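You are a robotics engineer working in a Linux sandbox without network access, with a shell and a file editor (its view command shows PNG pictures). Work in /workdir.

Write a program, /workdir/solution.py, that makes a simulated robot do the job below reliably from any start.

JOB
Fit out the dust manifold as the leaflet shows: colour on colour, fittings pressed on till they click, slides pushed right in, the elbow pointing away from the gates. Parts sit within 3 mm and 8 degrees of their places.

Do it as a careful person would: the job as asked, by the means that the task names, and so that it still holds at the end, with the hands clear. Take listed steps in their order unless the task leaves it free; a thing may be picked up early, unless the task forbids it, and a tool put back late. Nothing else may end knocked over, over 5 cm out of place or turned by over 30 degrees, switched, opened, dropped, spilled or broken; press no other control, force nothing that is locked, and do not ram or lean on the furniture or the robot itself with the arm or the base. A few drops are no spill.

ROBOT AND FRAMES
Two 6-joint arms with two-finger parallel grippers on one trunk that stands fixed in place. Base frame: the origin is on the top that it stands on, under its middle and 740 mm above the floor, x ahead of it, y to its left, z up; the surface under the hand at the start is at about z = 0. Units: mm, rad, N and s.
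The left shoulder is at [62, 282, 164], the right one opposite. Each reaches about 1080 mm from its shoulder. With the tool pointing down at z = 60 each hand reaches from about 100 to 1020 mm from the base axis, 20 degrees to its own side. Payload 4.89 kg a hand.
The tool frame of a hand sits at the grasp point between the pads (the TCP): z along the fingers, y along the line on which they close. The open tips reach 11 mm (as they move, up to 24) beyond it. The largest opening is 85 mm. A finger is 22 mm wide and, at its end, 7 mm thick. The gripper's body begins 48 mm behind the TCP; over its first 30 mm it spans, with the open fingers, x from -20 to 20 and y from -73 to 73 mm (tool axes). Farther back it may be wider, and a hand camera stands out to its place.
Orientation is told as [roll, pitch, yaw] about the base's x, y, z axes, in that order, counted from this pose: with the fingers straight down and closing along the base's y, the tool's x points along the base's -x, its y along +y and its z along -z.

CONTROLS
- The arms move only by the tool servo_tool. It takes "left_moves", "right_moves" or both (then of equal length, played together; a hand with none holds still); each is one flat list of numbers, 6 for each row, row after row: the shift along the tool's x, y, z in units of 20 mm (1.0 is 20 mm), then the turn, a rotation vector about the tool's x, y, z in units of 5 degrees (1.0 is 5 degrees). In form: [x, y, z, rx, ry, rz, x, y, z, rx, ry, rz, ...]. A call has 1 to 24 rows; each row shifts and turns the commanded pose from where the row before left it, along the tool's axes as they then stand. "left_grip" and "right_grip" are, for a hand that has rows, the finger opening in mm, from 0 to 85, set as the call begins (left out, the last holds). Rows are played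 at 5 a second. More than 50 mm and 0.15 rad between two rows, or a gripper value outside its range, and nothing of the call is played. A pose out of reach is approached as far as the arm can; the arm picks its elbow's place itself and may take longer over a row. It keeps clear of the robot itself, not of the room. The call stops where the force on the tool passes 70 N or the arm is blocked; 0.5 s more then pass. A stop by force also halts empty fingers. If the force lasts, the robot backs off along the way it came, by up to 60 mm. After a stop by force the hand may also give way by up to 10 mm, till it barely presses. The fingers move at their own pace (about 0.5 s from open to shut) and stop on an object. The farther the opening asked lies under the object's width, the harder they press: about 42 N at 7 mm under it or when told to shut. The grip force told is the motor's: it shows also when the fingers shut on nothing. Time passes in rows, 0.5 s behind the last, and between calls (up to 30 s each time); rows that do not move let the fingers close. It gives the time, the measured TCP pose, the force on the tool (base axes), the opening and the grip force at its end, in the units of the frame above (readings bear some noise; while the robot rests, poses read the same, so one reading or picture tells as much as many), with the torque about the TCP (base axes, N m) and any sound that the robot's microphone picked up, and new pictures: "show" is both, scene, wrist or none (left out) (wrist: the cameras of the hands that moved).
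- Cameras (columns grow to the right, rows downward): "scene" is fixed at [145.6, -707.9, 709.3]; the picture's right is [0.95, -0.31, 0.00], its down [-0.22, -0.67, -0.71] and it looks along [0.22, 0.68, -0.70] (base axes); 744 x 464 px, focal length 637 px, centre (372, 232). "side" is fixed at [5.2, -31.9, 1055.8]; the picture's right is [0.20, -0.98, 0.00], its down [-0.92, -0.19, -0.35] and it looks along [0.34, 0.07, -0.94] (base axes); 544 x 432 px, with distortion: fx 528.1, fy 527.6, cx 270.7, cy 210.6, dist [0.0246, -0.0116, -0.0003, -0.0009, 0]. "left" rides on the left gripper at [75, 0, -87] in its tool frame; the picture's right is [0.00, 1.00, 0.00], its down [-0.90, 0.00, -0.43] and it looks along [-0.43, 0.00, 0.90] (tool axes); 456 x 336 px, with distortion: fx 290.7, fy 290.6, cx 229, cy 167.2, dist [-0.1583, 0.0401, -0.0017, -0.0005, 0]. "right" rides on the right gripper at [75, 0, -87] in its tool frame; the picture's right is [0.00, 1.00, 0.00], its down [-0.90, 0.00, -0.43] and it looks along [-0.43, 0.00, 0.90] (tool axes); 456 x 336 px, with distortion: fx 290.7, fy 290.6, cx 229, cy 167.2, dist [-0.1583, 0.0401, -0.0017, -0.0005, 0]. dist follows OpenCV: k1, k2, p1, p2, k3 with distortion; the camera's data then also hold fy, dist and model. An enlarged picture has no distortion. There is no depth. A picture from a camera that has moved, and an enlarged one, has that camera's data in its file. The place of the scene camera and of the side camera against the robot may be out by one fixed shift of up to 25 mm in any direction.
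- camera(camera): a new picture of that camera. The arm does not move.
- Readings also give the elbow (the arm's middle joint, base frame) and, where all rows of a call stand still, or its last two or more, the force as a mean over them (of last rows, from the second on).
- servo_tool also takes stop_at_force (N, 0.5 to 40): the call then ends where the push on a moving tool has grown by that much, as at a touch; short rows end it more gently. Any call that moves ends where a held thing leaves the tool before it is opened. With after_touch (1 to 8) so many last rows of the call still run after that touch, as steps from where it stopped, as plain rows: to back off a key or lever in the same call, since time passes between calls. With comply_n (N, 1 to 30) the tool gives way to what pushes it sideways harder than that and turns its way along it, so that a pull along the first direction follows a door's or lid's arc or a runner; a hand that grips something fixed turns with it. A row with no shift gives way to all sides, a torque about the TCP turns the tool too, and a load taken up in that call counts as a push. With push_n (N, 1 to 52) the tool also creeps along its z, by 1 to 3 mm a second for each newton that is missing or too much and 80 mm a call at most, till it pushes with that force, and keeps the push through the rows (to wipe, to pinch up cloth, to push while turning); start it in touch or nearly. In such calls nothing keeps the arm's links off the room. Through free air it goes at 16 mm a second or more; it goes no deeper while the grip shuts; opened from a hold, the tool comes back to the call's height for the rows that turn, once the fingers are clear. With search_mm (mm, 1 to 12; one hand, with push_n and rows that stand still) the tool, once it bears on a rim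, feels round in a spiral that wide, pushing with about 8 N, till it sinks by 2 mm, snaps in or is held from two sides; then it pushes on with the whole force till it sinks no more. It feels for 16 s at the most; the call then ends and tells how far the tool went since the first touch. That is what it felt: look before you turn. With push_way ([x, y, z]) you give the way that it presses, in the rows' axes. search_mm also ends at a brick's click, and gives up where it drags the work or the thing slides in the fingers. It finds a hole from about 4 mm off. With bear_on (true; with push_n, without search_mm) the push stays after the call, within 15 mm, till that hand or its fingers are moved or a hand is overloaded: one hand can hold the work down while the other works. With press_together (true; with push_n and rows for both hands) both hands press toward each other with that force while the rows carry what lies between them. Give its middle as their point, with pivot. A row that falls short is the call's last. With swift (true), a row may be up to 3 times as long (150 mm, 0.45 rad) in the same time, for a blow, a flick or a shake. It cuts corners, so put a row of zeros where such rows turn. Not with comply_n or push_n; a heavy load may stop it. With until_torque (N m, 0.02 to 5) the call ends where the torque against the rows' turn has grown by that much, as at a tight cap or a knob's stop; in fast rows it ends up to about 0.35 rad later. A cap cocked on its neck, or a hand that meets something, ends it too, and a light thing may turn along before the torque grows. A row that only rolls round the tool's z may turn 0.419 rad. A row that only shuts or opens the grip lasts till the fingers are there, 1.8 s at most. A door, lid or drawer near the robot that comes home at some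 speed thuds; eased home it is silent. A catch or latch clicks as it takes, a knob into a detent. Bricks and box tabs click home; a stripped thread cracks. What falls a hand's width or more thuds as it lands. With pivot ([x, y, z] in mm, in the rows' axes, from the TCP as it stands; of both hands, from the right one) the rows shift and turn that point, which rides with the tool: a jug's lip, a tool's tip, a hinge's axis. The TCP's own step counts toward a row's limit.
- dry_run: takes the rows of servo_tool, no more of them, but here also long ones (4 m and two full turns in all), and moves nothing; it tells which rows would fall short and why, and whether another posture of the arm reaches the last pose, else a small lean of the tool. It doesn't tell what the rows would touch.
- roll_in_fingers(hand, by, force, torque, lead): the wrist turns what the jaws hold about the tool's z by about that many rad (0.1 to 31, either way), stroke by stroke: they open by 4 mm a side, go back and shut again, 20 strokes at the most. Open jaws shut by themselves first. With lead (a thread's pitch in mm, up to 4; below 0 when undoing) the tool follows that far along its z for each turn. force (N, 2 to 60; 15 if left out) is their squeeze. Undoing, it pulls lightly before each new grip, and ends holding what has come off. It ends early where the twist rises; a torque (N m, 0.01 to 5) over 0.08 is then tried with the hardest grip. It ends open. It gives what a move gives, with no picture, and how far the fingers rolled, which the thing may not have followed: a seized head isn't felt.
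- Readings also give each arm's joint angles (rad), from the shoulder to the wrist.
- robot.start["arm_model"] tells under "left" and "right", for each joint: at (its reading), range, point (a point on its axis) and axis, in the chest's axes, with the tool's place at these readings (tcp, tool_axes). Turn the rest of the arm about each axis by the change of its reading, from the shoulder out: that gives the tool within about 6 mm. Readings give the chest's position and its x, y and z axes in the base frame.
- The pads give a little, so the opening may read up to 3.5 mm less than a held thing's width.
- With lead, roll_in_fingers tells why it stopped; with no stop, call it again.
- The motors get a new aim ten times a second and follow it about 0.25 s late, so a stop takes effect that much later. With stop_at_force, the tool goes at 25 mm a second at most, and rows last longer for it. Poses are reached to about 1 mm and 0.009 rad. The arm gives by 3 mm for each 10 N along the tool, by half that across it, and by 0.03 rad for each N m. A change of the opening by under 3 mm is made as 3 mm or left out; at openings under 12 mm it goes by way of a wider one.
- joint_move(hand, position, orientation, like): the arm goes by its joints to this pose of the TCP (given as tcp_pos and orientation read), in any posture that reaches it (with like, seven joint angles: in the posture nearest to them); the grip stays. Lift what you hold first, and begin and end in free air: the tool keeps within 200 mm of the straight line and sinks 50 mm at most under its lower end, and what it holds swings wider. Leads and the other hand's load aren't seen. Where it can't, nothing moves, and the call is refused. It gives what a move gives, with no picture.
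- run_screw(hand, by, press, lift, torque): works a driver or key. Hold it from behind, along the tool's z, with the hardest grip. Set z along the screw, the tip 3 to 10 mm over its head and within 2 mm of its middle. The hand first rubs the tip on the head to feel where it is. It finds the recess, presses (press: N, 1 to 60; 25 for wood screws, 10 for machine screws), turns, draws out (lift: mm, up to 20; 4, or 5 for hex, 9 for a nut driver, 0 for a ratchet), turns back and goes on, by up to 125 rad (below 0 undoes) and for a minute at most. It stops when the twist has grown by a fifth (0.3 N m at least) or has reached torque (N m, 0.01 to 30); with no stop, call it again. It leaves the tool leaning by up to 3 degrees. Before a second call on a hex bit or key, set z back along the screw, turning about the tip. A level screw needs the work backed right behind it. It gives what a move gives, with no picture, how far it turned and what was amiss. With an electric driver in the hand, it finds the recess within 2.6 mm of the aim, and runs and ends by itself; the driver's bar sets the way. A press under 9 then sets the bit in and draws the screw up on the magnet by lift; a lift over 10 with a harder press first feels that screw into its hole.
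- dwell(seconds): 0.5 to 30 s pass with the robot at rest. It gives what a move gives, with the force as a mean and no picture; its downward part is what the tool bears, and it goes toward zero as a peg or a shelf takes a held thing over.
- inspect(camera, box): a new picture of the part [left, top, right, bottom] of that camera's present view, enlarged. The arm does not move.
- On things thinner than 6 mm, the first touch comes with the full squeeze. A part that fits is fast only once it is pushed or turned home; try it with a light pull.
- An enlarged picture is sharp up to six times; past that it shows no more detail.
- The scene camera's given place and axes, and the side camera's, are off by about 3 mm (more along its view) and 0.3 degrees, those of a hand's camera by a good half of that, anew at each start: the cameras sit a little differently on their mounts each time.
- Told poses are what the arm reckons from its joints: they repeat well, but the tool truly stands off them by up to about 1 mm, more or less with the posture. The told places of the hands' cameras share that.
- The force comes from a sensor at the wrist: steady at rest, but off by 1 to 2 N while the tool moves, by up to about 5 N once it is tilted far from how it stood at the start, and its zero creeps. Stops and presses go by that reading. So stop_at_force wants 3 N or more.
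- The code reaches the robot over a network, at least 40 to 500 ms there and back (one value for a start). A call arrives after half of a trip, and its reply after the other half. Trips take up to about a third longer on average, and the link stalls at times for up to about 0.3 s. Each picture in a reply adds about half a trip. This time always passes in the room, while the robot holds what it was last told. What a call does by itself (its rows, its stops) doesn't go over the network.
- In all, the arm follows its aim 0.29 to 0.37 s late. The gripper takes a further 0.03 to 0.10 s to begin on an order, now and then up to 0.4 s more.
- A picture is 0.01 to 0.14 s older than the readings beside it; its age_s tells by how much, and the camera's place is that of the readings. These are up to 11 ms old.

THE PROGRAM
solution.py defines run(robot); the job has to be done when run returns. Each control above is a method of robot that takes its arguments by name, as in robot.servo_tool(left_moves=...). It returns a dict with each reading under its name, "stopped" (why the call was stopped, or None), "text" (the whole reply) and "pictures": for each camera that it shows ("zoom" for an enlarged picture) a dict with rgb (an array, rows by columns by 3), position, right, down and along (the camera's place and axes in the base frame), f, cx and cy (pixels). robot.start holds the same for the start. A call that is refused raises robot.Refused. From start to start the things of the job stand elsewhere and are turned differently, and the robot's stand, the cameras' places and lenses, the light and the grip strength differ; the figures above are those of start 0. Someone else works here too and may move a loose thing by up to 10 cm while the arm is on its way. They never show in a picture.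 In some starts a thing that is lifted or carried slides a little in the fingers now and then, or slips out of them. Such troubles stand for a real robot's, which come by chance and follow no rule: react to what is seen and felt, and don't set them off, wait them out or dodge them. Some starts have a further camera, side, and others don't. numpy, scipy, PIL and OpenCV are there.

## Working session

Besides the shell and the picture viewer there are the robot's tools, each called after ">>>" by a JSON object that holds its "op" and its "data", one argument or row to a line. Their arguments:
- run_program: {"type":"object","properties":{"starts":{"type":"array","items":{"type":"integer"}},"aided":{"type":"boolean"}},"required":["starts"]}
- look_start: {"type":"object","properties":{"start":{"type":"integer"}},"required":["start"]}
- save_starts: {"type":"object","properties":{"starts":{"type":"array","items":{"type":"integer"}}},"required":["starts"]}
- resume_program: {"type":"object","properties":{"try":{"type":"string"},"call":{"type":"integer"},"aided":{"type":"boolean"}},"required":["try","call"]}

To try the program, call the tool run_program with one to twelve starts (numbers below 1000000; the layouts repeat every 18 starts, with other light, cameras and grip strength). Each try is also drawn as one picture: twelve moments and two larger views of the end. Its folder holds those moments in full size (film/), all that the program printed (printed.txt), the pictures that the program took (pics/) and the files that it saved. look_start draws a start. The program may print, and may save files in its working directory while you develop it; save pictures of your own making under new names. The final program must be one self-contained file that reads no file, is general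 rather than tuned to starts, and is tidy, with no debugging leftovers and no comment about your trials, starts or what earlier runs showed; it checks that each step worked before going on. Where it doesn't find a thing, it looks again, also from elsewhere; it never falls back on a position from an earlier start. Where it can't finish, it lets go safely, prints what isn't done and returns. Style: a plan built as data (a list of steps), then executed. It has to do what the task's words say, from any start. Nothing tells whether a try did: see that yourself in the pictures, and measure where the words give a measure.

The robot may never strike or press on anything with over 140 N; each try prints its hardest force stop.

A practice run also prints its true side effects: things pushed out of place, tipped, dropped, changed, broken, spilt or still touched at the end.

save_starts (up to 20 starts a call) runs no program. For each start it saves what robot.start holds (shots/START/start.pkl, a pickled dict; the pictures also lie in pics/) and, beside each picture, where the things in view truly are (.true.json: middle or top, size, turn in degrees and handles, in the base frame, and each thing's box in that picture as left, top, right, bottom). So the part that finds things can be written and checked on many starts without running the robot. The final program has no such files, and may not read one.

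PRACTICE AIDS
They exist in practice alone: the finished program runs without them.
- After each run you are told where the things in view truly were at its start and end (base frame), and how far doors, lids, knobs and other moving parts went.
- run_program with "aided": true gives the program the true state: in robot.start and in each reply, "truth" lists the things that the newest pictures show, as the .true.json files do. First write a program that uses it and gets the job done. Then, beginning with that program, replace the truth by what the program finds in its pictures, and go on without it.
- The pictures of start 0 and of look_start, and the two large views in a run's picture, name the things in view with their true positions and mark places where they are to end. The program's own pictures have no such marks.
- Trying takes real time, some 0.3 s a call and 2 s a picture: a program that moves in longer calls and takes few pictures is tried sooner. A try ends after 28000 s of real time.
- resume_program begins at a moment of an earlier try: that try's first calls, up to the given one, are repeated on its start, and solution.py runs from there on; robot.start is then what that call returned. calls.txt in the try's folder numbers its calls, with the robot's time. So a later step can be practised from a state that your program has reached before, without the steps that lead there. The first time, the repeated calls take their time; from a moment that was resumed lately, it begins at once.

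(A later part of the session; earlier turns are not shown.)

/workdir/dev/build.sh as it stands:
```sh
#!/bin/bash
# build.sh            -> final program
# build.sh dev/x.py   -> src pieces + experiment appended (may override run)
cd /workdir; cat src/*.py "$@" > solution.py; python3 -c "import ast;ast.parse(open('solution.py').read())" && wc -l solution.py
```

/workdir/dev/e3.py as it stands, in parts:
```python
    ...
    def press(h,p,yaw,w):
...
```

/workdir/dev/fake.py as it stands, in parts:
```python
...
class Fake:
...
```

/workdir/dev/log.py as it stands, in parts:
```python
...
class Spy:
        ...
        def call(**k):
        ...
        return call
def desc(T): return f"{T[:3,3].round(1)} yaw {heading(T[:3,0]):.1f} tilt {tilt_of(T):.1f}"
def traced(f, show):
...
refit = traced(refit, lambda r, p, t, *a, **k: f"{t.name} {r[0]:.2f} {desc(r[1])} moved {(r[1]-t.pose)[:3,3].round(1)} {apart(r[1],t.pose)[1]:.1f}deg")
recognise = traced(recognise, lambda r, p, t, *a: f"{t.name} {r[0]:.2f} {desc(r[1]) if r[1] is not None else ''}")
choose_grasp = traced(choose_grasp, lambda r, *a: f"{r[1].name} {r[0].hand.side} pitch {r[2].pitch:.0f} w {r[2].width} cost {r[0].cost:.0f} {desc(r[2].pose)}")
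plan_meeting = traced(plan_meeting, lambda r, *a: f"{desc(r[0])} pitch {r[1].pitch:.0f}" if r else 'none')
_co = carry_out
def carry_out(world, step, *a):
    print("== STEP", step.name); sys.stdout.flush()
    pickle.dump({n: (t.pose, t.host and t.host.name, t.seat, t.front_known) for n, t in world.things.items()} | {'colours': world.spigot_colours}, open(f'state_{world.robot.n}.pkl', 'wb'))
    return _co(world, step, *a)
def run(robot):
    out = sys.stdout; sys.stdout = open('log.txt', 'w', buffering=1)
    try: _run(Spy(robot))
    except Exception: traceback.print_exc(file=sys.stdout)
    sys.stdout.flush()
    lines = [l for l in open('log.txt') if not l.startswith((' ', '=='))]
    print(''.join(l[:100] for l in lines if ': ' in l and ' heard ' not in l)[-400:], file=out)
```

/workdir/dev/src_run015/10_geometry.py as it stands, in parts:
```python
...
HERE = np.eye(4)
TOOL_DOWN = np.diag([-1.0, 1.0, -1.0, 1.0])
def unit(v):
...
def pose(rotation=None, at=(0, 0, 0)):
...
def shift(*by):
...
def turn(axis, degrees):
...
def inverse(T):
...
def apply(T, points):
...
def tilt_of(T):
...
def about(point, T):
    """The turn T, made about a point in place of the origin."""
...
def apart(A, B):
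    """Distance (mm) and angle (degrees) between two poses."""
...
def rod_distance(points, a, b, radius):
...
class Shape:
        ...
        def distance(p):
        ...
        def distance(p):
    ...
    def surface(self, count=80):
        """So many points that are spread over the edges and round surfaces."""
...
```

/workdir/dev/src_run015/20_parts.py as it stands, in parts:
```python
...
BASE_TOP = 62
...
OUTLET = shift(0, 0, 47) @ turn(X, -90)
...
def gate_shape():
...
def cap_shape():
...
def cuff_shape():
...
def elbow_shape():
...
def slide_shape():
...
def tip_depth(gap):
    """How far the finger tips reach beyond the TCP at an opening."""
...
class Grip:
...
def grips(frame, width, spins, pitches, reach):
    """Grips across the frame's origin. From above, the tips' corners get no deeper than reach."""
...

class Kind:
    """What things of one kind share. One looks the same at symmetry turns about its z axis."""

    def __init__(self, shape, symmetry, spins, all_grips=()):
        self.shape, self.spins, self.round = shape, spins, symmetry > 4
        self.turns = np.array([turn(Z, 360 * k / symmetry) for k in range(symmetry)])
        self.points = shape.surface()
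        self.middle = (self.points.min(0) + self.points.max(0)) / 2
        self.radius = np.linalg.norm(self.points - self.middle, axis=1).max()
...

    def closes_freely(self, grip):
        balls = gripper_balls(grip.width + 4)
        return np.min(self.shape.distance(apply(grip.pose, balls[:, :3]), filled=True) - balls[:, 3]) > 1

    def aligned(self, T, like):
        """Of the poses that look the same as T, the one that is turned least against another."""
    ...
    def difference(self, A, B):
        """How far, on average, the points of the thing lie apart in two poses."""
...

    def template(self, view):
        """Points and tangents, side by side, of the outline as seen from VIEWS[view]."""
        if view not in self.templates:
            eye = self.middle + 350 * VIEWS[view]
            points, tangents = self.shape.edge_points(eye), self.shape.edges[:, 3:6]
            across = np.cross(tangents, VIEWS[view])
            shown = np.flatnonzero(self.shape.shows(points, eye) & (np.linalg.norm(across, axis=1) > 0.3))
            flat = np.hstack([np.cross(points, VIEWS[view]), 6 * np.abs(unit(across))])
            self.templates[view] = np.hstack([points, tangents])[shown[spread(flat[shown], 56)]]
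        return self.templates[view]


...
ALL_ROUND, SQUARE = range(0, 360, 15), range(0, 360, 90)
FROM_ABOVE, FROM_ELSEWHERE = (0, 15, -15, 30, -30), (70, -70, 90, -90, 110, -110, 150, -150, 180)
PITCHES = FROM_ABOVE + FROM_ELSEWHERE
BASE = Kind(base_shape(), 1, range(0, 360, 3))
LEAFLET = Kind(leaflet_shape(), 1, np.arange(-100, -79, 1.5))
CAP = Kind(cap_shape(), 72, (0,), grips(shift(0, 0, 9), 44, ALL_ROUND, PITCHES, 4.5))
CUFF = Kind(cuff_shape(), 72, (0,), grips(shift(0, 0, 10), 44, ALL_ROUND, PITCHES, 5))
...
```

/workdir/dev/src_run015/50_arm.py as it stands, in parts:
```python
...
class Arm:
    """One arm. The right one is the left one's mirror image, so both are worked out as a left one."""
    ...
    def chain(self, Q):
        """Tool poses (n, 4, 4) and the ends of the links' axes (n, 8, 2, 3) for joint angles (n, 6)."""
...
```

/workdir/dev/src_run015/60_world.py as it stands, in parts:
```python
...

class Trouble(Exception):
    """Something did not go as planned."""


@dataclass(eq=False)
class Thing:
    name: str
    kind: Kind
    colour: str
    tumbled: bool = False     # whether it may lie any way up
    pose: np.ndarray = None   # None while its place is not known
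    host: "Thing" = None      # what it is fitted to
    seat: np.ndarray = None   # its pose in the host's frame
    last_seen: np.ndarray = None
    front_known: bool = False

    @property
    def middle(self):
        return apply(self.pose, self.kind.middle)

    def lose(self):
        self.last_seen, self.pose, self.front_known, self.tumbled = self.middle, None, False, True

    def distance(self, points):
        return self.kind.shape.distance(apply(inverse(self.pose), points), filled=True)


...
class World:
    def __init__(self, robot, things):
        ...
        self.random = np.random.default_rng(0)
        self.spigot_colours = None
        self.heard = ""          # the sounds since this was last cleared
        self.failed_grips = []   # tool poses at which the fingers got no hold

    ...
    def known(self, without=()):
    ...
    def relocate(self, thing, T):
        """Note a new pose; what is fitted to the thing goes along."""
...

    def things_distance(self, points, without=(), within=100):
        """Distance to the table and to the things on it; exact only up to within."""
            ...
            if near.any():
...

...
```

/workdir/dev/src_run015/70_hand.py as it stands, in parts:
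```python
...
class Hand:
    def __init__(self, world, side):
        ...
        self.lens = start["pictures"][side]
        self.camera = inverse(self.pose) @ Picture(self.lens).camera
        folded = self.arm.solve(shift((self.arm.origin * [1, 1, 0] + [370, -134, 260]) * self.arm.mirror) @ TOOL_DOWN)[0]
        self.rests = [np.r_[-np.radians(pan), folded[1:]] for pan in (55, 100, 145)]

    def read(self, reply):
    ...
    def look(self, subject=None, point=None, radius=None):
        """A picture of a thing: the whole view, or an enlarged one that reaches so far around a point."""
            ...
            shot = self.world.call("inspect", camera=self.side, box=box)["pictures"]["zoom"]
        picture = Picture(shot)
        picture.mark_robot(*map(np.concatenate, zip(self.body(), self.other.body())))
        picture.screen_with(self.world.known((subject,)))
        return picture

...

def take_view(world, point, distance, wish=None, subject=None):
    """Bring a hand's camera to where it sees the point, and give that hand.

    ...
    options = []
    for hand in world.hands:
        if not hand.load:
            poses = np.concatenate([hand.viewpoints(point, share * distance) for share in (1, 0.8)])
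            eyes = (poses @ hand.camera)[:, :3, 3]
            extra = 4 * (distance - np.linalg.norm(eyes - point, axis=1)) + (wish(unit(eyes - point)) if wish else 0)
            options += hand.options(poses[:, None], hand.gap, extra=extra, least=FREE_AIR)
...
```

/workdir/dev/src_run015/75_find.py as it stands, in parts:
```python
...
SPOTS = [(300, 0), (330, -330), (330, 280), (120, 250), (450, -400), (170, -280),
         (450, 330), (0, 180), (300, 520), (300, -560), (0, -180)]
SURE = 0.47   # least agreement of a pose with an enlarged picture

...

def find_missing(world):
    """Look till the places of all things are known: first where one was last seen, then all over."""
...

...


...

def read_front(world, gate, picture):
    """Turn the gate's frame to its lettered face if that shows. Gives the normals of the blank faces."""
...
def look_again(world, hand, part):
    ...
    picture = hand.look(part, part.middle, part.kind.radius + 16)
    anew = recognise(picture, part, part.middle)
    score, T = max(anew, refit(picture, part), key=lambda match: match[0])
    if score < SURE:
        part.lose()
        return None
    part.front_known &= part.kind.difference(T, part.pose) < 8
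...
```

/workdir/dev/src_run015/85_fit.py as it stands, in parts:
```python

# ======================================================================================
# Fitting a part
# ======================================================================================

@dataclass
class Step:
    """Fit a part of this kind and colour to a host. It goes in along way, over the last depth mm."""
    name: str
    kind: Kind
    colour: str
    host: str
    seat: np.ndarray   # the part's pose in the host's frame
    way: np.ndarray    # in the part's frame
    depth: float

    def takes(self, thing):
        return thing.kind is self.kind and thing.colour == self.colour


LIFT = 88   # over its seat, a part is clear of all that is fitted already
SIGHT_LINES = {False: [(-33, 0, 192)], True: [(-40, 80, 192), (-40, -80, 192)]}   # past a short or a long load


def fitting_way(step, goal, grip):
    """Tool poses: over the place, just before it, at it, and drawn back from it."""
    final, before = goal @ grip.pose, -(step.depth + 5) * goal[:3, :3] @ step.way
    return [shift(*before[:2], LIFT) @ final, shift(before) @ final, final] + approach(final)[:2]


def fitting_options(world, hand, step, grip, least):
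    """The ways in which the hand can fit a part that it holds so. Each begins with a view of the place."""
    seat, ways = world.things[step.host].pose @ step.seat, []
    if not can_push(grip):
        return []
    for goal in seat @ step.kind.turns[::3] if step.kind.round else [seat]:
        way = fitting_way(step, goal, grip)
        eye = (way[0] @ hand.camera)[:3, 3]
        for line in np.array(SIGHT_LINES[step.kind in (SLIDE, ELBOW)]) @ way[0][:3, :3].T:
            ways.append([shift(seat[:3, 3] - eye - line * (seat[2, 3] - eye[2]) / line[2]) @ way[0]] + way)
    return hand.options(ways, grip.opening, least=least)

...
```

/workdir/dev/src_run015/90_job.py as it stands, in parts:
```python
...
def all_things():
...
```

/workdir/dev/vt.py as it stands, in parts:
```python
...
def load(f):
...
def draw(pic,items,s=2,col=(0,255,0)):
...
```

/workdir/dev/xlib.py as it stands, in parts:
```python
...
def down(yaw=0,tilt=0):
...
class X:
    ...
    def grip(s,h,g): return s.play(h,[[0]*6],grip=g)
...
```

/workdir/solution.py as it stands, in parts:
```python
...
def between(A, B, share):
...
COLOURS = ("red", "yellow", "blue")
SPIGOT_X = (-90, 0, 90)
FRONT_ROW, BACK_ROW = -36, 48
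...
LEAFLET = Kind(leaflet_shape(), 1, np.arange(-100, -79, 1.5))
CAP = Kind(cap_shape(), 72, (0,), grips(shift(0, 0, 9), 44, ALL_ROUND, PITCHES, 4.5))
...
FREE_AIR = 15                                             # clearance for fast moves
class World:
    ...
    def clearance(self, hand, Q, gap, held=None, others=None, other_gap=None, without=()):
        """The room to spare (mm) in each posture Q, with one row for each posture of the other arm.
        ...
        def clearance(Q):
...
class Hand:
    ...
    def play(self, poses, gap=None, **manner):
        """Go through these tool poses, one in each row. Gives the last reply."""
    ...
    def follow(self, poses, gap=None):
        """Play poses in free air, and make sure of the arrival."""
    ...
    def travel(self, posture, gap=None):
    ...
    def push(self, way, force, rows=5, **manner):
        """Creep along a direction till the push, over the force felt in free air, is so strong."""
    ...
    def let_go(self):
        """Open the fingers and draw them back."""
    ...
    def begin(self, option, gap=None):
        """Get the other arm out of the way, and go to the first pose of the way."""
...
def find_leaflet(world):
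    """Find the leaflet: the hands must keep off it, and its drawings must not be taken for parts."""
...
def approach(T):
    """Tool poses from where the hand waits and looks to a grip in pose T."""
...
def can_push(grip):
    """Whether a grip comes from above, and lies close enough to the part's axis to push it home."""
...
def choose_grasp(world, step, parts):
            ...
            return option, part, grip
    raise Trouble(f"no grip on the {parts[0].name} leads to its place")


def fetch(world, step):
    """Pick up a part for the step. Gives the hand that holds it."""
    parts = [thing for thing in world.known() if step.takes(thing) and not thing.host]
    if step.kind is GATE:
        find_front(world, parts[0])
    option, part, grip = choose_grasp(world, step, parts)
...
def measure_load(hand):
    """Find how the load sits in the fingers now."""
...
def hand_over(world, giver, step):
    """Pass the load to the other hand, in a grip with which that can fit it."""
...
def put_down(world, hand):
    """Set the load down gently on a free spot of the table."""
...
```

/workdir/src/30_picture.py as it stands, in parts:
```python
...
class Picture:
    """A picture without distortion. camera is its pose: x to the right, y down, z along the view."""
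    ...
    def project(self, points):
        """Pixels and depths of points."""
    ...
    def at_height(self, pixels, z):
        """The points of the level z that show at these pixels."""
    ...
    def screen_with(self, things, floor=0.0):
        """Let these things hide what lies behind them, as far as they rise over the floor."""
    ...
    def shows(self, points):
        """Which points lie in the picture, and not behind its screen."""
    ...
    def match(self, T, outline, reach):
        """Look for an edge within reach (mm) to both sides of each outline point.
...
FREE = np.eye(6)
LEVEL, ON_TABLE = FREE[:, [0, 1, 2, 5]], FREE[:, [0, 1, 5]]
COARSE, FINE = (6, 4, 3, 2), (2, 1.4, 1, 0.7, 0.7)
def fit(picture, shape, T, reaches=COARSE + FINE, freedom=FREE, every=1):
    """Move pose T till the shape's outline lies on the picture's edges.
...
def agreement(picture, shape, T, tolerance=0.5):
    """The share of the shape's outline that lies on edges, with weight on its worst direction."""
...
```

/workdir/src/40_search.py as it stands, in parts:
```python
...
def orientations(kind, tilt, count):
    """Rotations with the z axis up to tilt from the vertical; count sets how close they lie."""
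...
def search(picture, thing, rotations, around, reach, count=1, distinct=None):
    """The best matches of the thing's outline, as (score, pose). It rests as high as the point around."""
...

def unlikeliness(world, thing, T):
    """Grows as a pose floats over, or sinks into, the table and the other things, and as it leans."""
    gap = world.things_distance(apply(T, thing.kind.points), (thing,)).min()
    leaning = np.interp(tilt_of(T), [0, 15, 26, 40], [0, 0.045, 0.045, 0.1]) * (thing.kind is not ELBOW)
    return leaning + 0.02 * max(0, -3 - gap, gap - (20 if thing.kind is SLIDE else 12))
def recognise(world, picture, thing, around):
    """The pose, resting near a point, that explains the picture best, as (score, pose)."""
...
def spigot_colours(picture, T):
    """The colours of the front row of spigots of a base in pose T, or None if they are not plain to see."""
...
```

View /workdir/tmp/a.png

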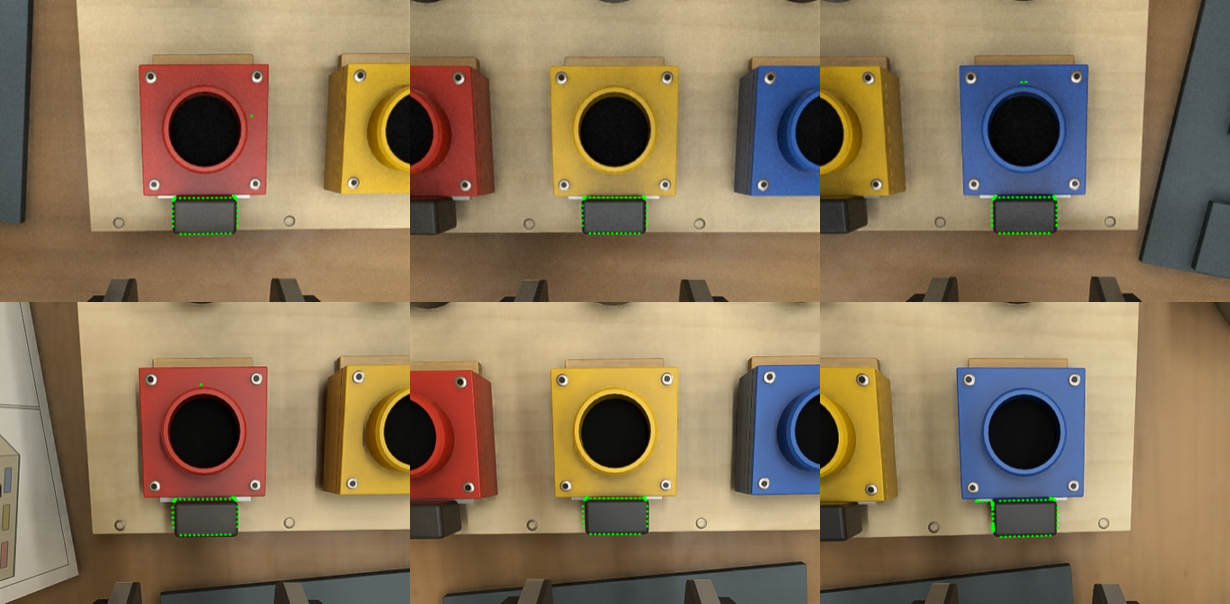

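```bash
cd /workdir && export OMP_NUM_THREADS=1 OPENBLAS_NUM_THREADS=1 && cat > dev/c1.py <<'E'
import sys; sys.path.insert(0,'dev')
from fake import *
for k in range(18):
    r=Fake(k); w=World(r,all_things()); out=[]
    for cam in ('scene','side'):
        if cam in r.start['pictures']:
            c=np.array(r.start['pictures'][cam]['position']); best=[]
            for h in w.hands:
                d=[min(rod_distance(c,*e,rad) for e,rad in zip(h.arm.chain(np.r_[-np.radians(p),h.rests[0][1:]])[1][0],Arm.RADII)) for p in range(0,146,5)]
                best.append((round(min(d)),5*int(np.argmin(d))))
            out.append((cam,c.round(),best))
    print(k,out)
E
python3 dev/c1.py | sed 's/array//g'
```

```text
0 [('scene', ([ 146., -708.,  709.]), [(894, 40), (163, 100)]), ('side', ([   5.,  -32., 1056.]), [(493, 30), (465, 30)])]
1 [('scene', ([ 156., -778.,  665.]), [(958, 40), (103, 95)]), ('side', ([  16.,   31., 1052.]), [(462, 30), (489, 30)])]
2 [('scene', ([ 119., -732., 1256.]), [(1124, 40), (681, 145)]), ('side', ([ -71.,  132., 1072.]), [(457, 15), (568, 25)])]
3 [('scene', ([ 452.,  697., 1215.]), [(652, 145), (1125, 55)]), ('side', ([ 66., 748., 550.]), [(5, 115), (921, 40)])]
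4 [('scene', ([ 522., -774.,  640.]), [(1028, 0), (181, 55)]), ('side', ([ -409., -1256.,  1007.]), [(1553, 20), (703, 140)])]
5 [('scene', ([ 556., -614.,  791.]), [(905, 0), (261, 40)]), ('side', ([ 112., -828.,  421.]), [(1012, 40), (-18, 105)])]
6 [('scene', ([ 190., -797.,  666.]), [(981, 45), (102, 90)]), ('side', ([ 23., 681., 666.]), [(118, 100), (859, 35)])]
7 [('scene', ([-240., -910., 1395.]), [(1375, 25), (850, 140)]), ('side', ([ -27.,   13., 1003.]), [(428, 25), (441, 25)])]
8 [('scene', ([ 349., -645.,  960.]), [(935, 55), (378, 145)]), ('side', ([ -66.,  161., 1086.]), [(464, 10), (595, 25)])]
9 [('scene', ([-79., 299., 903.]), [(273, 0), (578, 25)]), ('side', ([ 290., -643.,  841.]), [(879, 50), (261, 145)])]
10 [('scene', ([  -4., -742.,  693.]), [(924, 35), (141, 120)]), ('side', ([ 209.,  826., 1108.]), [(545, 90), (1134, 45)])]
11 [('scene', ([242., 781., 667.]), [(104, 85), (972, 45)]), ('side', ([ -44.,  687., 1178.]), [(612, 0), (1046, 30)])]
12 [('scene', ([  64.,  -91., 1073.]), [(537, 40), (462, 40)]), ('side', ([ 171.,  452., 1348.]), [(718, 145), (979, 45)])]
13 [('scene', ([  -28., -1122.,   801.]), [(1316, 35), (379, 115)]), ('side', ([ 174., 1053.,  801.]), [(332, 100), (1250, 40)])]
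14 [('scene', ([ 188., -840.,  744.]), [(1033, 45), (185, 95)]), ('side', ([ -388., -1257.,  1198.]), [(1610, 25), (833, 140)])]
15 [('scene', ([ 203., -840., 1226.]), [(1203, 45), (664, 90)]), ('side', ([ -19., -258., 1076.]), [(647, 30), (445, 15)])]
16 [('scene', ([ 627., -921.,  986.]), [(1266, 0), (547, 60)]), ('side', ([  21.,  -68., 1030.]), [(489, 35), (428, 30)])]
17 [('scene', ([ 145., -881.,  640.]), [(1058, 40), (98, 100)]), ('side', ([ -7., 721., 640.]), [(94, 130), (898, 35)])]
```

```bash
cd /workdir && export OMP_NUM_THREADS=1 OPENBLAS_NUM_THREADS=1 && cat > dev/c2.py <<'E'
import sys; sys.path.insert(0,'dev')
from vt import *
ims=[]
for k in range(18):
    st=pickle.load(open(f'shots/{k}/start.pkl','rb'))['pictures']
    for a,b in (('scene','side'),('side','scene')):
        if a in st and b in st:
            p=Picture(st[a]); c=np.array(st[b]['position']); u,d=p.project(c)
            if p.shows(c[None])[0] and d>50:
                print(k,a,'sees',b,u.round(),round(float(d))); im=draw(p,[],1); cv2.circle(im,np.int32(u),30,(0,255,0),1); ims.append(cv2.resize(im,(500,330)))
if ims: cv2.imwrite('tmp/a.png',np.hstack(ims[:3]))
E
python3 dev/c2.py
```

```text
14 side sees scene [471. 166.] 796
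```

View /workdir/tmp/a.png

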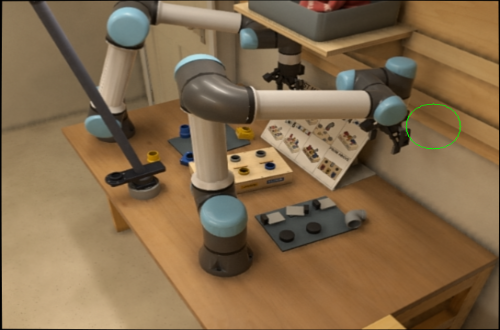

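```bash
cd /workdir && cat > dev/sub.py <<'E'
def sub(f,a,b):
    f=f if '/' in f else __import__('glob').glob(f'/workdir/src/{f}*')[0]
    s=open(f).read(); assert s.count(a)==1,(f,s.count(a),a); open(f,'w').write(s.replace(a,b))
def cut(f,a,b,new):
    """replace from start of a to start of b (None = end)"""
    f=f if '/' in f else __import__('glob').glob(f'/workdir/src/{f}*')[0]
    s=open(f).read(); i=s.index(a); j=len(s) if b is None else s.index(b,i); open(f,'w').write(s[:i]+new+s[j:])
E
python3 - <<'E'
exec(open('/workdir/dev/sub.py').read())
# ---- parts
cut('20','class Kind:','    def closes_freely','''def presses(point, gap, spins, way=-Z):
    """Finger poses in which the tips' foremost edge, as they push along way, touches a point."""
    found = []
    for spin_by, pitch in itertools.product(spins, FROM_ABOVE):
        R = turn(Z, spin_by) @ turn(Y, pitch) @ TOOL_DOWN
        if way @ R[:3, 2] > -0.01:
            edge = 11 * np.sign(np.round(way @ R[:3, 0], 2))
            found.append(Grip(shift(point) @ R @ shift(-edge, 0, -tip_depth(gap)), gap, abs(pitch)))
    return found


class Kind:
    """What things of one kind share.

    One looks the same at symmetry turns about its z axis, and is looked for at the given spins.
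    It goes into its place along way, over the last depth mm.
    """

    def __init__(self, shape, symmetry, spins, all_grips=(), all_presses=(), way=-Z, depth=12):
        self.shape, self.spins, self.round = shape, spins, symmetry > 4
        self.turns = np.array([turn(Z, 360 * k / symmetry) for k in range(symmetry)])
        self.points = shape.surface()
        self.middle = (self.points.min(0) + self.points.max(0)) / 2
        self.radius = np.linalg.norm(self.points - self.middle, axis=1).max()
        self.grips = [grip for grip in all_grips if self.closes_freely(grip)]
        self.presses, self.way, self.depth = all_presses, way, depth
        self.templates = {}

''')
cut('20','CAP = Kind(',None,'''CAP = Kind(cap_shape(), 72, (0,), grips(shift(0, 0, 9), 44, ALL_ROUND, PITCHES, 4.5), presses(18 * Z, 0, ALL_ROUND))
CUFF = Kind(cuff_shape(), 72, (0,), grips(shift(0, 0, 10), 44, ALL_ROUND, PITCHES, 5), presses(50 * Z, 26, ALL_ROUND))
GATE = Kind(gate_shape(), 4, range(0, 90, 9), grips(shift(0, 0, 15), 56, SQUARE, PITCHES, 7),
            presses(39 * Z, 26, ALL_ROUND))
SLIDE = Kind(slide_shape(), 1, range(0, 360, 9),
             grips(shift(0, -11.5, 13), 28, (90, 270), PITCHES, 8)
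             + grips(shift(0, 36, 2), 43, (90, 270), FROM_ELSEWHERE, 7),
             presses((0, -13.9, 9), 0, (90, 270), Y), way=Y, depth=50)
ELBOW = Kind(elbow_shape(), 1, ALL_ROUND,
             grips(shift(0, 0, 9), 44, ALL_ROUND, PITCHES, 3)
             + grips(OUTLET @ shift(0, 0, 37), 44, ALL_ROUND, (0, 70, -70, 90, -90, 110, -110), 8),
             presses((0, 3, 63), 0, ALL_ROUND))
''')
# ---- world
cut('60','class Trouble(Exception):','    def distance(self, points):','''class Trouble(Exception):
    """Something did not go as planned; another try may help."""


class Stuck(Exception):
    """The job cannot be finished."""


@dataclass(eq=False)
class Thing:
    name: str
    kind: Kind
    colour: str
    tumbled: bool = False         # whether it may lie any way up
    pose: np.ndarray = None       # None while its place is not known
    last_pose: np.ndarray = None  # where it was when it went missing
    front_known: bool = False     # of a gate: whether its pose tells on which side the slot is
    host: "Thing" = None          # what it is fitted to
    seat: np.ndarray = None       # its pose in the host's frame
    proud: bool = False           # whether it is in its place, but not yet right home

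    @property
    def middle(self):
        return apply(self.pose, self.kind.middle)

''')
sub('60','''    def things_distance(''','''    def lose(self, thing):
        """Note that a thing's place is no longer known."""
        thing.last_pose, thing.tumbled = thing.pose, thing.kind is not BASE
        thing.host, thing.front_known, thing.proud = None, False, False
        self.relocate(thing, None)

    def things_distance(''')
sub('60','''        self.spigot_colours = None
''','''        self.base, self.spigot_colours = self.things["base"], None
''')
# ---- hand
sub('70','''        self.camera = inverse(self.pose) @ Picture(self.lens).camera
''','''        self.camera = inverse(self.pose) @ Picture(self.lens).camera
        self.camera_forward = 0.0   # how far the camera truly sits ahead of its given place
''')
sub('70','''        picture = Picture(shot)
''','''        picture = Picture(shot, self.camera_forward)
''')
sub('70','''        picture.screen_with(self.world.known((subject,)))
''','''        picture.screen_with(self.world.known((subject,)), 0 if point is None else floor_under(point))
''')
sub('70','def take_view(world, point, distance, wish=None, subject=None):','''def floor_under(point):
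    """The height up to which things cannot hide this point: over the base, its top lies behind it."""
    return BASE_TOP + 3 if point[2] > BASE_TOP + 5 else 0


def from_side(side):
    """A wish for take_view: to look from this direction."""
    return lambda eyes: 4000 * (1 - eyes @ unit(side))


def take_view(world, point, distance, wish, subject=None, hands=None):''')
sub('70','''    for hand in world.hands:
        if not hand.load:''','''    for hand in hands or world.hands:
        if not hand.load:''')
sub('70',' + (wish(unit(eyes - point)) if wish else 0)',' + wish(unit(eyes - point))')
# ---- find
cut('75','def find_missing(','def read_front(','''def turning_side(count):
    """Straight up at first, then a new slant each time."""
    return unit([np.cos(2.2 * count), np.sin(2.2 * count), 2]) if count else Z


def find(world, things):
    """Look till the places of these things are known: first where one was last seen, then all over."""
    def missing():
        return [thing for thing in things if thing.pose is None and not thing.host]

    for sweep in range(4):
        if sweep == 2 and world.base.pose is not None:   # one part may have been taken for another
            for part in world.known([world.base, world.things["leaflet"]] + [hand.load for hand in world.hands]):
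                if not part.host:
                    world.lose(part)
        places = [([thing], apply(thing.last_pose, thing.kind.middle)[:2]) for thing in missing()
                  if thing.last_pose is not None]
        for sought, spot in places + [(things, spot) for spot in SPOTS]:
            if set(sought) & set(missing()):
                try:
                    hand = take_view(world, np.array([*spot, 20.0]), 380 - 35 * sweep, from_side(turning_side(sweep)))
                except Trouble:
                    continue
                identify(world, hand, missing())
        if not missing():
            return
        for thing in missing():
            thing.tumbled = thing.kind is not BASE
    raise Stuck("could not find the " + ", the ".join(thing.name for thing in missing()))


def identify(world, hand, wanted):
    """Search the hand's view for the base and, once that is known, for the wanted parts."""
    wide, base = hand.look(), world.base
    centre = wide.at_height(wide.size * [0.5, 0.45], 20)[:2]
    if base.pose is None:
        find_base(world, wide, centre)
    checked = []
    for part in wanted:
        if part.pose is not None or base.pose is None:
            continue
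        kind, matches = part.kind, []
        rotations = orientations(kind, 181, 30) if part.tumbled else orientations(kind, 25 * (kind is CUFF), 100)
        for floor in FLOORS if part.tumbled and part.last_pose is not None else FLOORS[:1]:
            around, reach = (np.r_[centre, floor], 290) if floor < BASE_TOP else (np.r_[base.middle[:2], floor], 190)
            wide.screen_with(world.known(), floor_under(around))
            matches += [(score, floor, T) for score, T in search(wide, part, rotations, around, reach, 4, kind.far_apart)
                        if score > 0.3 and abs(rest_gap(world, part, T)) < 25]
        for _, floor, T in sorted(matches, key=lambda match: -match[0])[:5]:
            middle = apply(T, kind.middle)
            if part.pose is None and all(np.linalg.norm(middle - other) > 20 for other in checked):
                checked.append(middle)
                check_part(world, hand.look(None, middle, 62), part.colour, np.r_[middle[:2], floor])


def find_base(world, picture, around):
    base = world.base
    for _, T in search(picture, base, orientations(BASE, 0, 1), np.r_[around, 0], 290, 6,
                       lambda A, B: BASE.difference(A, B) > 15):
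        if base.last_pose is not None and apart(T, base.last_pose)[1] > 80:
            continue
        world.relocate(base, T)
        picture.screen_with(world.known((base,)))
        T = fit(picture, BASE.shape, T, (10, 7, 5, 3, 2), ON_TABLE)
        colours = world.spigot_colours or spigot_colours(picture, T)
        found = colours and agreement(picture, BASE.shape, T, 2) > SURE
        world.relocate(base, T if found else None)
        if found:
            world.spigot_colours = colours
            return


def calibrate(world, hand):
    """The base stands on the table, so its seeming height tells how far off the camera's given place is."""
    take_view(world, world.base.middle + 30 * Z, 310, from_side(Z), world.base, [hand])
    picture = hand.look(world.base)
    score, T = refit(picture, world.base, LEVEL)
    if score > SURE:
        hand.camera_forward += np.clip(T[2, 3] / -picture.camera[2, 2], -7, 7)


def check_part(world, picture, colour, around):
    """Tell which part of that colour rests about there, if any, and note its pose."""
    alike = [thing for thing in world.things.values() if thing.colour == colour]
    rivals = {thing.kind: thing for thing in sorted(alike, key=lambda thing: (thing.pose is None, thing.tumbled))}
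    score, T, part = max(((*recognise(world, picture, thing, around), thing) for thing in rivals.values()),
                         key=lambda match: match[0])
    if score > SURE and part.pose is None and not part.host:
        part.pose, part.tumbled = T, part.kind is ELBOW or tilt_of(T) > 26
        if part.kind is GATE:
            read_front(world, part, picture)


def refit(picture, thing, freedom=FREE):
    """The pose of a thing that lies about where it is thought to be, as (agreement, pose)."""
    shape, best = thing.kind.shape, (0, thing.pose)
    axes = picture.camera[:3, :3].T if freedom is FREE else (X, Y)
    nudges = [HERE] + [shift(way * 7 * axis) for axis in axes[:2] for way in (-1, 1)]
    if freedom is FREE:
        nudges += [about(thing.middle, turn(axis, way * 14)) for axis in axes for way in (-1, 1)]
    starts = [(HERE, FINE[1:])] + [(nudge, (4, 3) + FINE) for nudge in nudges]
    for nudge, reaches in starts:
        T = fit(picture, shape, nudge @ thing.pose, reaches + (0.5,), freedom)
        best = max(best, (agreement(picture, shape, T), T), key=lambda match: match[0])
        if best[0] > 0.65 and reaches is not starts[0][1]:
            break
    return best[0], thing.kind.aligned(best[1], thing.pose)


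''')
sub('75','''SURE = 0.47 ''','''FLOORS = (6, 70, 100)   # heights at which parts may rest: on the table, on the base, on fitted parts
SURE = 0.47 ''')
sub('75','''    anew = recognise(picture, part, part.middle)
''','''    anew = recognise(world, picture, part, np.r_[part.middle[:2], apply(part.pose, part.kind.points)[:, 2].min()])
''')
sub('75','        part.lose()\n','        world.lose(part)\n')
cut('40','def unlikeliness(','    leaning =','''def rest_gap(world, thing, T):
    """How far a thing in pose T would float over the table and the other things; below 0, sink in."""
    return world.things_distance(apply(T, thing.kind.points), (thing,)).min()


def unlikeliness(world, thing, T):
    gap = rest_gap(world, thing, T)
''')
sub('20','''    def template(self, view):''','''    def far_apart(self, A, B):
        return np.linalg.norm(apply(A - B, self.middle)) > 30

    def template(self, view):''')
E
grep -n "step.way\|step.depth\|\.lose()\|things\[\"base\"\]" src/*.py
```

```text
src/60_world.py:63:        self.base, self.spigot_colours = self.things["base"], None
src/80_fetch.py:150:    part.lose()
src/85_fit.py:28:    final, before = goal @ grip.pose, -(step.depth + 5) * goal[:3, :3] @ step.way
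src/85_fit.py:47:    base = world.things["base"]
src/85_fit.py:50:        base.lose()
src/90_job.py:59:            hand.load.lose()
```

```bash
cd /workdir && python3 - <<'E'
exec(open('/workdir/dev/sub.py').read())
sub('75','''    starts = [(HERE, FINE[1:])] + [(nudge, (4, 3) + FINE) for nudge in nudges]
    for nudge, reaches in starts:
        T = fit(picture, shape, nudge @ thing.pose, reaches + (0.5,), freedom)
        best = max(best, (agreement(picture, shape, T), T), key=lambda match: match[0])
        if best[0] > 0.65 and reaches is not starts[0][1]:
''','''    for nudge, reaches in [(HERE, FINE)] + [(nudge, (4, 3) + FINE) for nudge in nudges]:
        T = fit(picture, shape, nudge @ thing.pose, reaches + (0.5,), freedom)
        best = max(best, (agreement(picture, shape, T), T), key=lambda match: match[0])
        if best[0] > 0.7:
''')
sub('80','''    raise Trouble(f"no grip on the {parts[0].name} leads to its place")
''','''    if not choices:
        raise Trouble(f"the fingers cannot get at the {parts[0].name}")
    return min(choices, key=lambda choice: choice[0].cost)
''')
sub('80','''    if step.kind is GATE:
        find_front''','''    parts = [part for part in parts if part.middle[2] > BASE_TOP] or parts   # one that lies on the base is in the way
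    if step.kind is GATE:
        find_front''')
sub('80','    part.lose()\n','    world.lose(part)\n')
open('/workdir/src/85_fit.py','w').write('''

# ======================================================================================
# Fitting a part
# ======================================================================================

@dataclass
class Step:
    """Fit a part of this kind and colour to a host."""
    name: str
    kind: Kind
    colour: str
    host: str
    seat: np.ndarray     # the part's pose in the host's frame
    part: Thing = None   # the part that has been put there
    done: bool = False

    def takes(self, thing):
        return thing.kind is self.kind and thing.colour == self.colour


LIFT = 88   # over its seat, a part is clear of all that is fitted already
SIGHT_LINES = {False: [(-33, 0, 192)], True: [(-40, 80, 192), (-40, -80, 192)]}   # past a short or a long load


def fitting_way(kind, goal, grip):
    """Tool poses: over the place, just before it, at it, and drawn back from it."""
    final, before = goal @ grip.pose, -(kind.depth + 5) * goal[:3, :3] @ kind.way
    return [shift(*before[:2], LIFT) @ final, shift(before) @ final, final] + approach(final)[:2]


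def fitting_options(world, hand, step, grip, least):
    """The ways in which the hand can fit a part that it holds so. Each begins with a view of the place."""
    seat, ways = world.things[step.host].pose @ step.seat, []
    if not can_push(grip):
        return []
    for goal in seat @ step.kind.turns[::3] if step.kind.round else [seat]:
        way = fitting_way(step.kind, goal, grip)
        eye = (way[0] @ hand.camera)[:3, 3]
        for line in np.array(SIGHT_LINES[step.kind in (SLIDE, ELBOW)]) @ way[0][:3, :3].T:
            ways.append([shift(seat[:3, 3] - eye - line * (seat[2, 3] - eye[2]) / line[2]) @ way[0]] + way)
    return hand.options(ways, grip.opening, least=least)


def measure_host(world, picture, host):
    """Find the base, or a gate on it, anew; all that is fitted goes along. Tells whether that worked."""
    picture.screen_with(world.known((host,)))
    score, T = refit(picture, host, LEVEL)
    if score > SURE and host is world.base:
        world.relocate(host, T)
    elif score > SURE:
        moved = shift((T - host.pose)[:3, 3]) @ world.base.pose
        host.seat = inverse(moved) @ T
        world.relocate(world.base, moved)
    return score > SURE


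def carry_to_place(world, hand, step, option):
    """Bring the load to just before its place. Gives the tool pose at which it will be home."""
    part, host = hand.load, world.things[step.host]
    hand.begin(option)
    if not measure_host(world, hand.look() if host is world.base else hand.look(host, host.middle, 50), host):
        world.lose(world.base)
        raise Trouble(f"the {host.name} is not where it was")
    measure_load(hand)
    goal = step.kind.aligned(host.pose @ step.seat, part.pose)
    above, before, final, *_ = way = fitting_way(step.kind, goal, hand.grip)
    if not (can_push(hand.grip) and hand.options([way], hand.grip.opening, rests=[hand.other.joints], least=-2)):
        raise Trouble(f"the {part.name} has moved in the fingers")
    hand.follow(hand.line(above, 30))
    hand.follow(hand.line(before, 20))
    hand.follow([before])
    return final


def press_on(world, hand, final):
    """Set the load on the spigot below it, and press till it clicks or begins to slide in the fingers."""
    start = hand.pose

    def height():
        return hand.pose[2, 3] - final[2, 3]

    hand.push(-Z, 8, rows=11)
    if height() > 5:
        hand.push(-Z, 10, search_mm=4)
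    if height() > 5:
        hand.play(hand.line(start, 8))
        raise Trouble(f"the {hand.load.name} does not go on its spigot")
    for force in (16, 22, 28, 34):
        if "snap" not in world.heard and height() > -3:
            hand.push(-Z, force)
    hand.push(-Z, 2, rows=4)


def slide_in(hand, final):
    """Feel the blade into its slot and ease it home. The base is light, so no push may be hard."""
    start, axes = hand.pose, (final @ inverse(hand.grip.pose))[:3, :3]
    way = axes[:, 1]

    def remaining():
        return way @ (final - hand.pose)[:3, 3]

    for side, up in ((0, 0), (0, -1.3), (0, 1.3), (1.4, 0), (-1.4, 0), (0, -2.6), (0, 2.6)):
        aside = shift(axes @ (side, 0, up)) @ start
        if side or up:
            hand.play(hand.line(aside, 5))
        if not hand.play(hand.line(shift(13 * way) @ aside, 2), stop_at_force=3.5)["stopped"]:
            break
    else:
        hand.play(hand.line(start, 5))
        raise Trouble(f"the {hand.load.name} does not enter its slot")
    hand.play(hand.line(shift(way * (remaining() - 3)) @ hand.pose, 4), comply_n=2.5, stop_at_force=6)
    for _ in range(3):
        if remaining() > -2 and (hand.idle_force - hand.force) @ way < 2.5:
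            hand.push(way, 4.5, rows=8)
    hand.push(way, 1, rows=2)
    return max(0, remaining())


def put_in_place(world, step):
    """Fetch a part, fit it and let it go. Gives the hand that did so."""
    hand = next((hand for hand in world.hands if hand.load), None) or fetch(world, step)
    measure_load(hand)
    options = fitting_options(world, hand, step, hand.grip, least=0)
    if not options:
        hand = hand_over(world, hand, step)
        measure_load(hand)
        options = fitting_options(world, hand, step, hand.grip, least=-2)
    if not options:
        raise Trouble(f"the {hand.load.name} cannot be fitted as it is held")
    part, host = hand.load, world.things[step.host]
    final = carry_to_place(world, hand, step, options[0])
    world.heard = ""
    if step.kind is SLIDE:
        part.seat = step.seat @ shift(-slide_in(hand, final) * Y)
        host.proud = "pop" in world.heard
    else:
        press_on(world, hand, final)
        part.seat, part.proud = step.seat, "snap" not in world.heard
    step.part, part.host = part, host
    try:
        hand.let_go()
    finally:
        world.relocate(host, host.pose)
    return hand


def press_home(world, part):
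    """Push a part that stands proud the rest of the way, with the finger tips."""
    kind, gap = part.kind, part.kind.presses[0].width
    way = part.pose[:3, :3] @ kind.way
    ways = [[shift(70 * Z - 15 * way) @ T, shift(-15 * way) @ T, T] for T in (part.pose @ p.pose for p in kind.presses)]
    extra = [40 * press.pitch for press in kind.presses]
    options = [option for hand in world.hands for option in hand.options(ways, gap, extra=extra, without=(part,))]
    if not options:
        raise Trouble(f"the fingers cannot get at the {part.name} to press it home")
    hand, (above, before, _) = min(options).hand, min(options).poses
    hand.begin(min(options), gap)
    hand.follow(hand.line(before, 15))
    world.heard = ""
    hand.play(hand.line(shift(way * (25 + kind.depth * (kind is SLIDE))) @ before, 2), stop_at_force=5)
    for force in (5,) if kind is SLIDE else (15, 25, 35, 45):
        if "snap" not in world.heard:
            hand.push(way, force)
    hand.follow(hand.line(before, 10) + [between(before, above, share) for share in (0.3, 0.65, 1)])
    part.proud = False
    if kind is not SLIDE and "snap" not in world.heard:
        world.lose(part)
        raise Trouble(f"the {part.name} does not click home")
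    return hand


def check_place(world, step, hand):
    """See that the step's part sits in its place, looking from elsewhere too before taking it for gone."""
    part, host = step.part, step.part.host
    for view in range(4):
        if view or not hand:
            hand = take_view(world, part.middle, 230, from_side(turning_side(view) + Z), part)
        picture = hand.look(part, part.middle + 15 * part.pose[:3, 1] * (part.kind is SLIDE), 62)
        if part.kind is SLIDE and not measure_host(world, picture, host):
            continue
        picture.screen_with(world.known((part,)))
        score, T = refit(picture, part, ON_TABLE if part.kind is SLIDE else LEVEL)
        distance, angle = apart(part.pose, T)
        if score > 0.4 and distance < 9 and angle < 7:
            if part.kind is SLIDE:
                out = -(inverse(host.pose @ step.seat) @ T)[1, 3]
                part.seat, part.proud = step.seat @ shift(-out * Y), out > 1.5
                world.relocate(host, host.pose)
            return
    world.lose(part)
    raise Trouble(f"the {part.name} is not in its place")
''')
open('/workdir/src/90_job.py','w').write('''

# ======================================================================================
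# The job
# ======================================================================================

def all_things():
    things = [Thing("base", BASE, "any"), Thing("leaflet", LEAFLET, "any")]
    things += [Thing(f"{colour} gate", GATE, colour) for colour in COLOURS]
    things += [Thing(f"{colour} cuff", CUFF, colour) for colour in COLOURS]
    things += [Thing("elbow", ELBOW, "grey", tumbled=True)]
    things += [Thing(f"slide {k}", SLIDE, "grey") for k in (1, 2, 3)]
    return things + [Thing(f"cap {k}", CAP, "grey") for k in (1, 2)]


def make_plan(colours):
    """The leaflet's steps, for the colours of the front spigots from left to right."""
    left, middle, right = (shift(x, BACK_ROW, BASE_TOP) for x in SPIGOT_X)
    plan = [Step("left cap", CAP, "grey", "base", left),
            Step("right cap", CAP, "grey", "base", right),
            Step("elbow", ELBOW, "grey", "base", middle)]
    plan += [Step(f"{colour} gate", GATE, colour, "base", shift(x, FRONT_ROW, BASE_TOP))
             for colour, x in zip(colours, SPIGOT_X)]
    plan += [Step(f"{colour} gate's slide", SLIDE, "grey", f"{colour} gate", shift(0, -29.7, 16.3)) for colour in colours]
    plan += [Step(f"{colour} cuff", CUFF, colour, f"{colour} gate", shift(0, 0, 27)) for colour in colours]
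    return plan


def draw_back(world):
    """Bring both hands under the shelf's height, then back from the wall."""
    for hand in world.hands:
        x, _, z = hand.pose[:3, 3]
        low = shift(0, 0, min(0, 288 - z)) @ hand.pose
        for goal in (low, shift(min(0, 400 - x), 0, 0) @ low):
            if apart(hand.pose, goal)[0] > 2:
                hand.follow(hand.line(goal))


def survey(world):
    """Find everything, and check the cameras against the base."""
    if world.things["leaflet"].pose is None:
        draw_back(world)
        find_leaflet(world)
    find(world, [world.base])
    for hand in world.hands:
        calibrate(world, hand)
    find(world, world.things.values())


def carry_out(world, step):
    """Do what is left to do of a step, and make sure that its part is home."""
    step.done, host = False, world.things[step.host]
    if step.part and step.part.host is not host:
        step.part = None
    find(world, world.things.values())
    hand = None if step.part else put_in_place(world, step)
    for _ in range(3):
        check_place(world, step, hand)
        proud = [thing for thing in (host, step.part) if thing.proud]
        if not proud:
            step.done = True
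            return
        hand = press_home(world, proud[0])
    raise Trouble(f"the {step.part.name} does not go home")


def stand_down(world):
    """Set down what is still held, and take both arms away from the work."""
    for hand in world.hands:
        if hand.load:
            put_down(world, hand)
    for hand in world.hands:
        hand.travel(hand.rests[0])


def recover(world, start_afresh):
    """After trouble: note what has been dropped, get the hands clear, and maybe set a load down."""
    world.call("dwell", seconds=1.5)
    for hand in world.hands:
        if hand.has_dropped:
            part, hand.load = hand.load, None
            world.lose(part)
    for hand in sorted(world.hands, key=lambda hand: hand.load is not None):
        if hand.pose[2, 3] < 170 or world.clearance(hand, hand.joints, hand.gap, hand.held).min() < FREE_AIR:
            goal = shift(60 * (Z if hand.load else -hand.pose[:3, 2])) @ hand.pose
            if hand.options([[goal]], hand.gap, hand.held, rests=[hand.other.joints], least=0):
                hand.play(hand.line(goal, 12), stop_at_force=15)
        if hand.load and start_afresh:
            put_down(world, hand)


def persist(world, name, action, *arguments):
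    """Do something, trying again when it goes wrong."""
    for tries in range(9):
        try:
            if tries:
                recover(world, start_afresh=tries % 2 == 0)
            return action(world, *arguments)
        except Trouble as trouble:
            print(f"{name}: {trouble}")
    raise Stuck(f"gave up on the {name}")


def run(robot):
    world, plan = World(robot, all_things()), []
    try:
        persist(world, "survey", survey)
        plan = make_plan(world.spigot_colours)
        for step in plan + plan:   # the second round sees that all is still in place
            persist(world, step.name, carry_out, step)
    except Stuck as stuck:
        left = [step.name for step in plan if not step.done] if plan else ["all of the job"]
        print(f"Stopped, {stuck}. Not done: {', '.join(left)}.")
    try:
        persist(world, "way to the rest", stand_down)
    except Stuck as stuck:
        print(f"Stopped, {stuck}.")
''')
sub('/workdir/dev/log.py','lambda r, p, t, *a: f"{t.name} {r[0]:.2f} {desc(r[1]) if r[1] is not None else \'\'}"','lambda r, w, p, t, *a: f"{t.name} {r[0]:.2f} {desc(r[1]) if r[1] is not None else \'\'}"')
sub('/workdir/dev/log.py','''_co = carry_out''','''calibrate = traced(calibrate, lambda r, w, h: f"{h.side} {h.camera_forward:.1f}")
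check_place = traced(check_place, lambda r, w, s, h: f"{s.part.name} proud {s.part.proud} {(s.part.seat-s.seat)[:3,3].round(1)}")
press_home = traced(press_home, lambda r, w, p: p.name)
_co = carry_out''')
sub('/workdir/dev/log.py',"""{'colours': world.spigot_colours}""","""{'colours': world.spigot_colours, 'forward': [h.camera_forward for h in world.hands]}""")
sub('/workdir/dev/log.py',"""    print(''.join(l[:100] for l in lines if ': ' in l and ' heard ' not in l)[-400:], file=out)""","""    print(''.join(l[:90].rstrip() + '\\n' for l in lines)[-400:], file=out)""")
sub('/workdir/dev/log.py',"""def desc(T): return""","""np.set_printoptions(suppress=True)
def desc(T): return""")
E
dev/build.sh dev/log.py && python3 -m pyflakes solution.py 2>/dev/null | head; sed -n '/def find(/,/def identify/p' solution.py | head -5
```

```text
1894 solution.py
def find(world, things):
    """Look till the places of these things are known: first where one was last seen, then all over."""
    def missing():
        return [thing for thing in things if thing.pose is None and not thing.host]
```

```bash
cd /workdir && python3 - <<'E'
exec(open('/workdir/dev/sub.py').read())
sub('85','''    try:
        hand.let_go()
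    finally:
        world.relocate(host, host.pose)
''','''    world.relocate(host, host.pose)
    hand.let_go()
''')
sub('85','''    hand.follow(hand.line(before, 10) + [between''','''    hand.push(way, 1, rows=4)
    hand.follow(hand.line(before, 10) + [between''')
sub('85','''    hand, (above, before, _) = min(options).hand, min(options).poses
    hand.begin(min(options), gap)
''','''    option = min(options)
    hand, (above, before, _) = option.hand, option.poses
    hand.begin(option, gap)
''')
import pickle
p=pickle.load(open('shots/10/start.pkl','rb'))['right_tcp_pos']
open('dev/weak.py','w').write(f'''

# dev: in one start, leave parts un-clicked and slides short, to exercise press_home
_press_on, _slide_in = press_on, slide_in
def is_weak(world): return np.allclose(world.robot.start['right_tcp_pos'], {list(p)}, atol=1)
def press_on(world, hand, final):
    if not is_weak(world): return _press_on(world, hand, final)
    hand.push(-Z, 5, rows=16); hand.push(-Z, 2, rows=4)
def slide_in(hand, final):
    if not is_weak(hand.world): return _slide_in(hand, final)
    way = (final @ inverse(hand.grip.pose))[:3, 1]
    hand.play(hand.line(shift(-9 * way) @ final, 3), stop_at_force=5)
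    return way @ (final - hand.pose)[:3, 3]
''')
E
dev/build.sh dev/weak.py dev/log.py
```

```text
1907 solution.py
```

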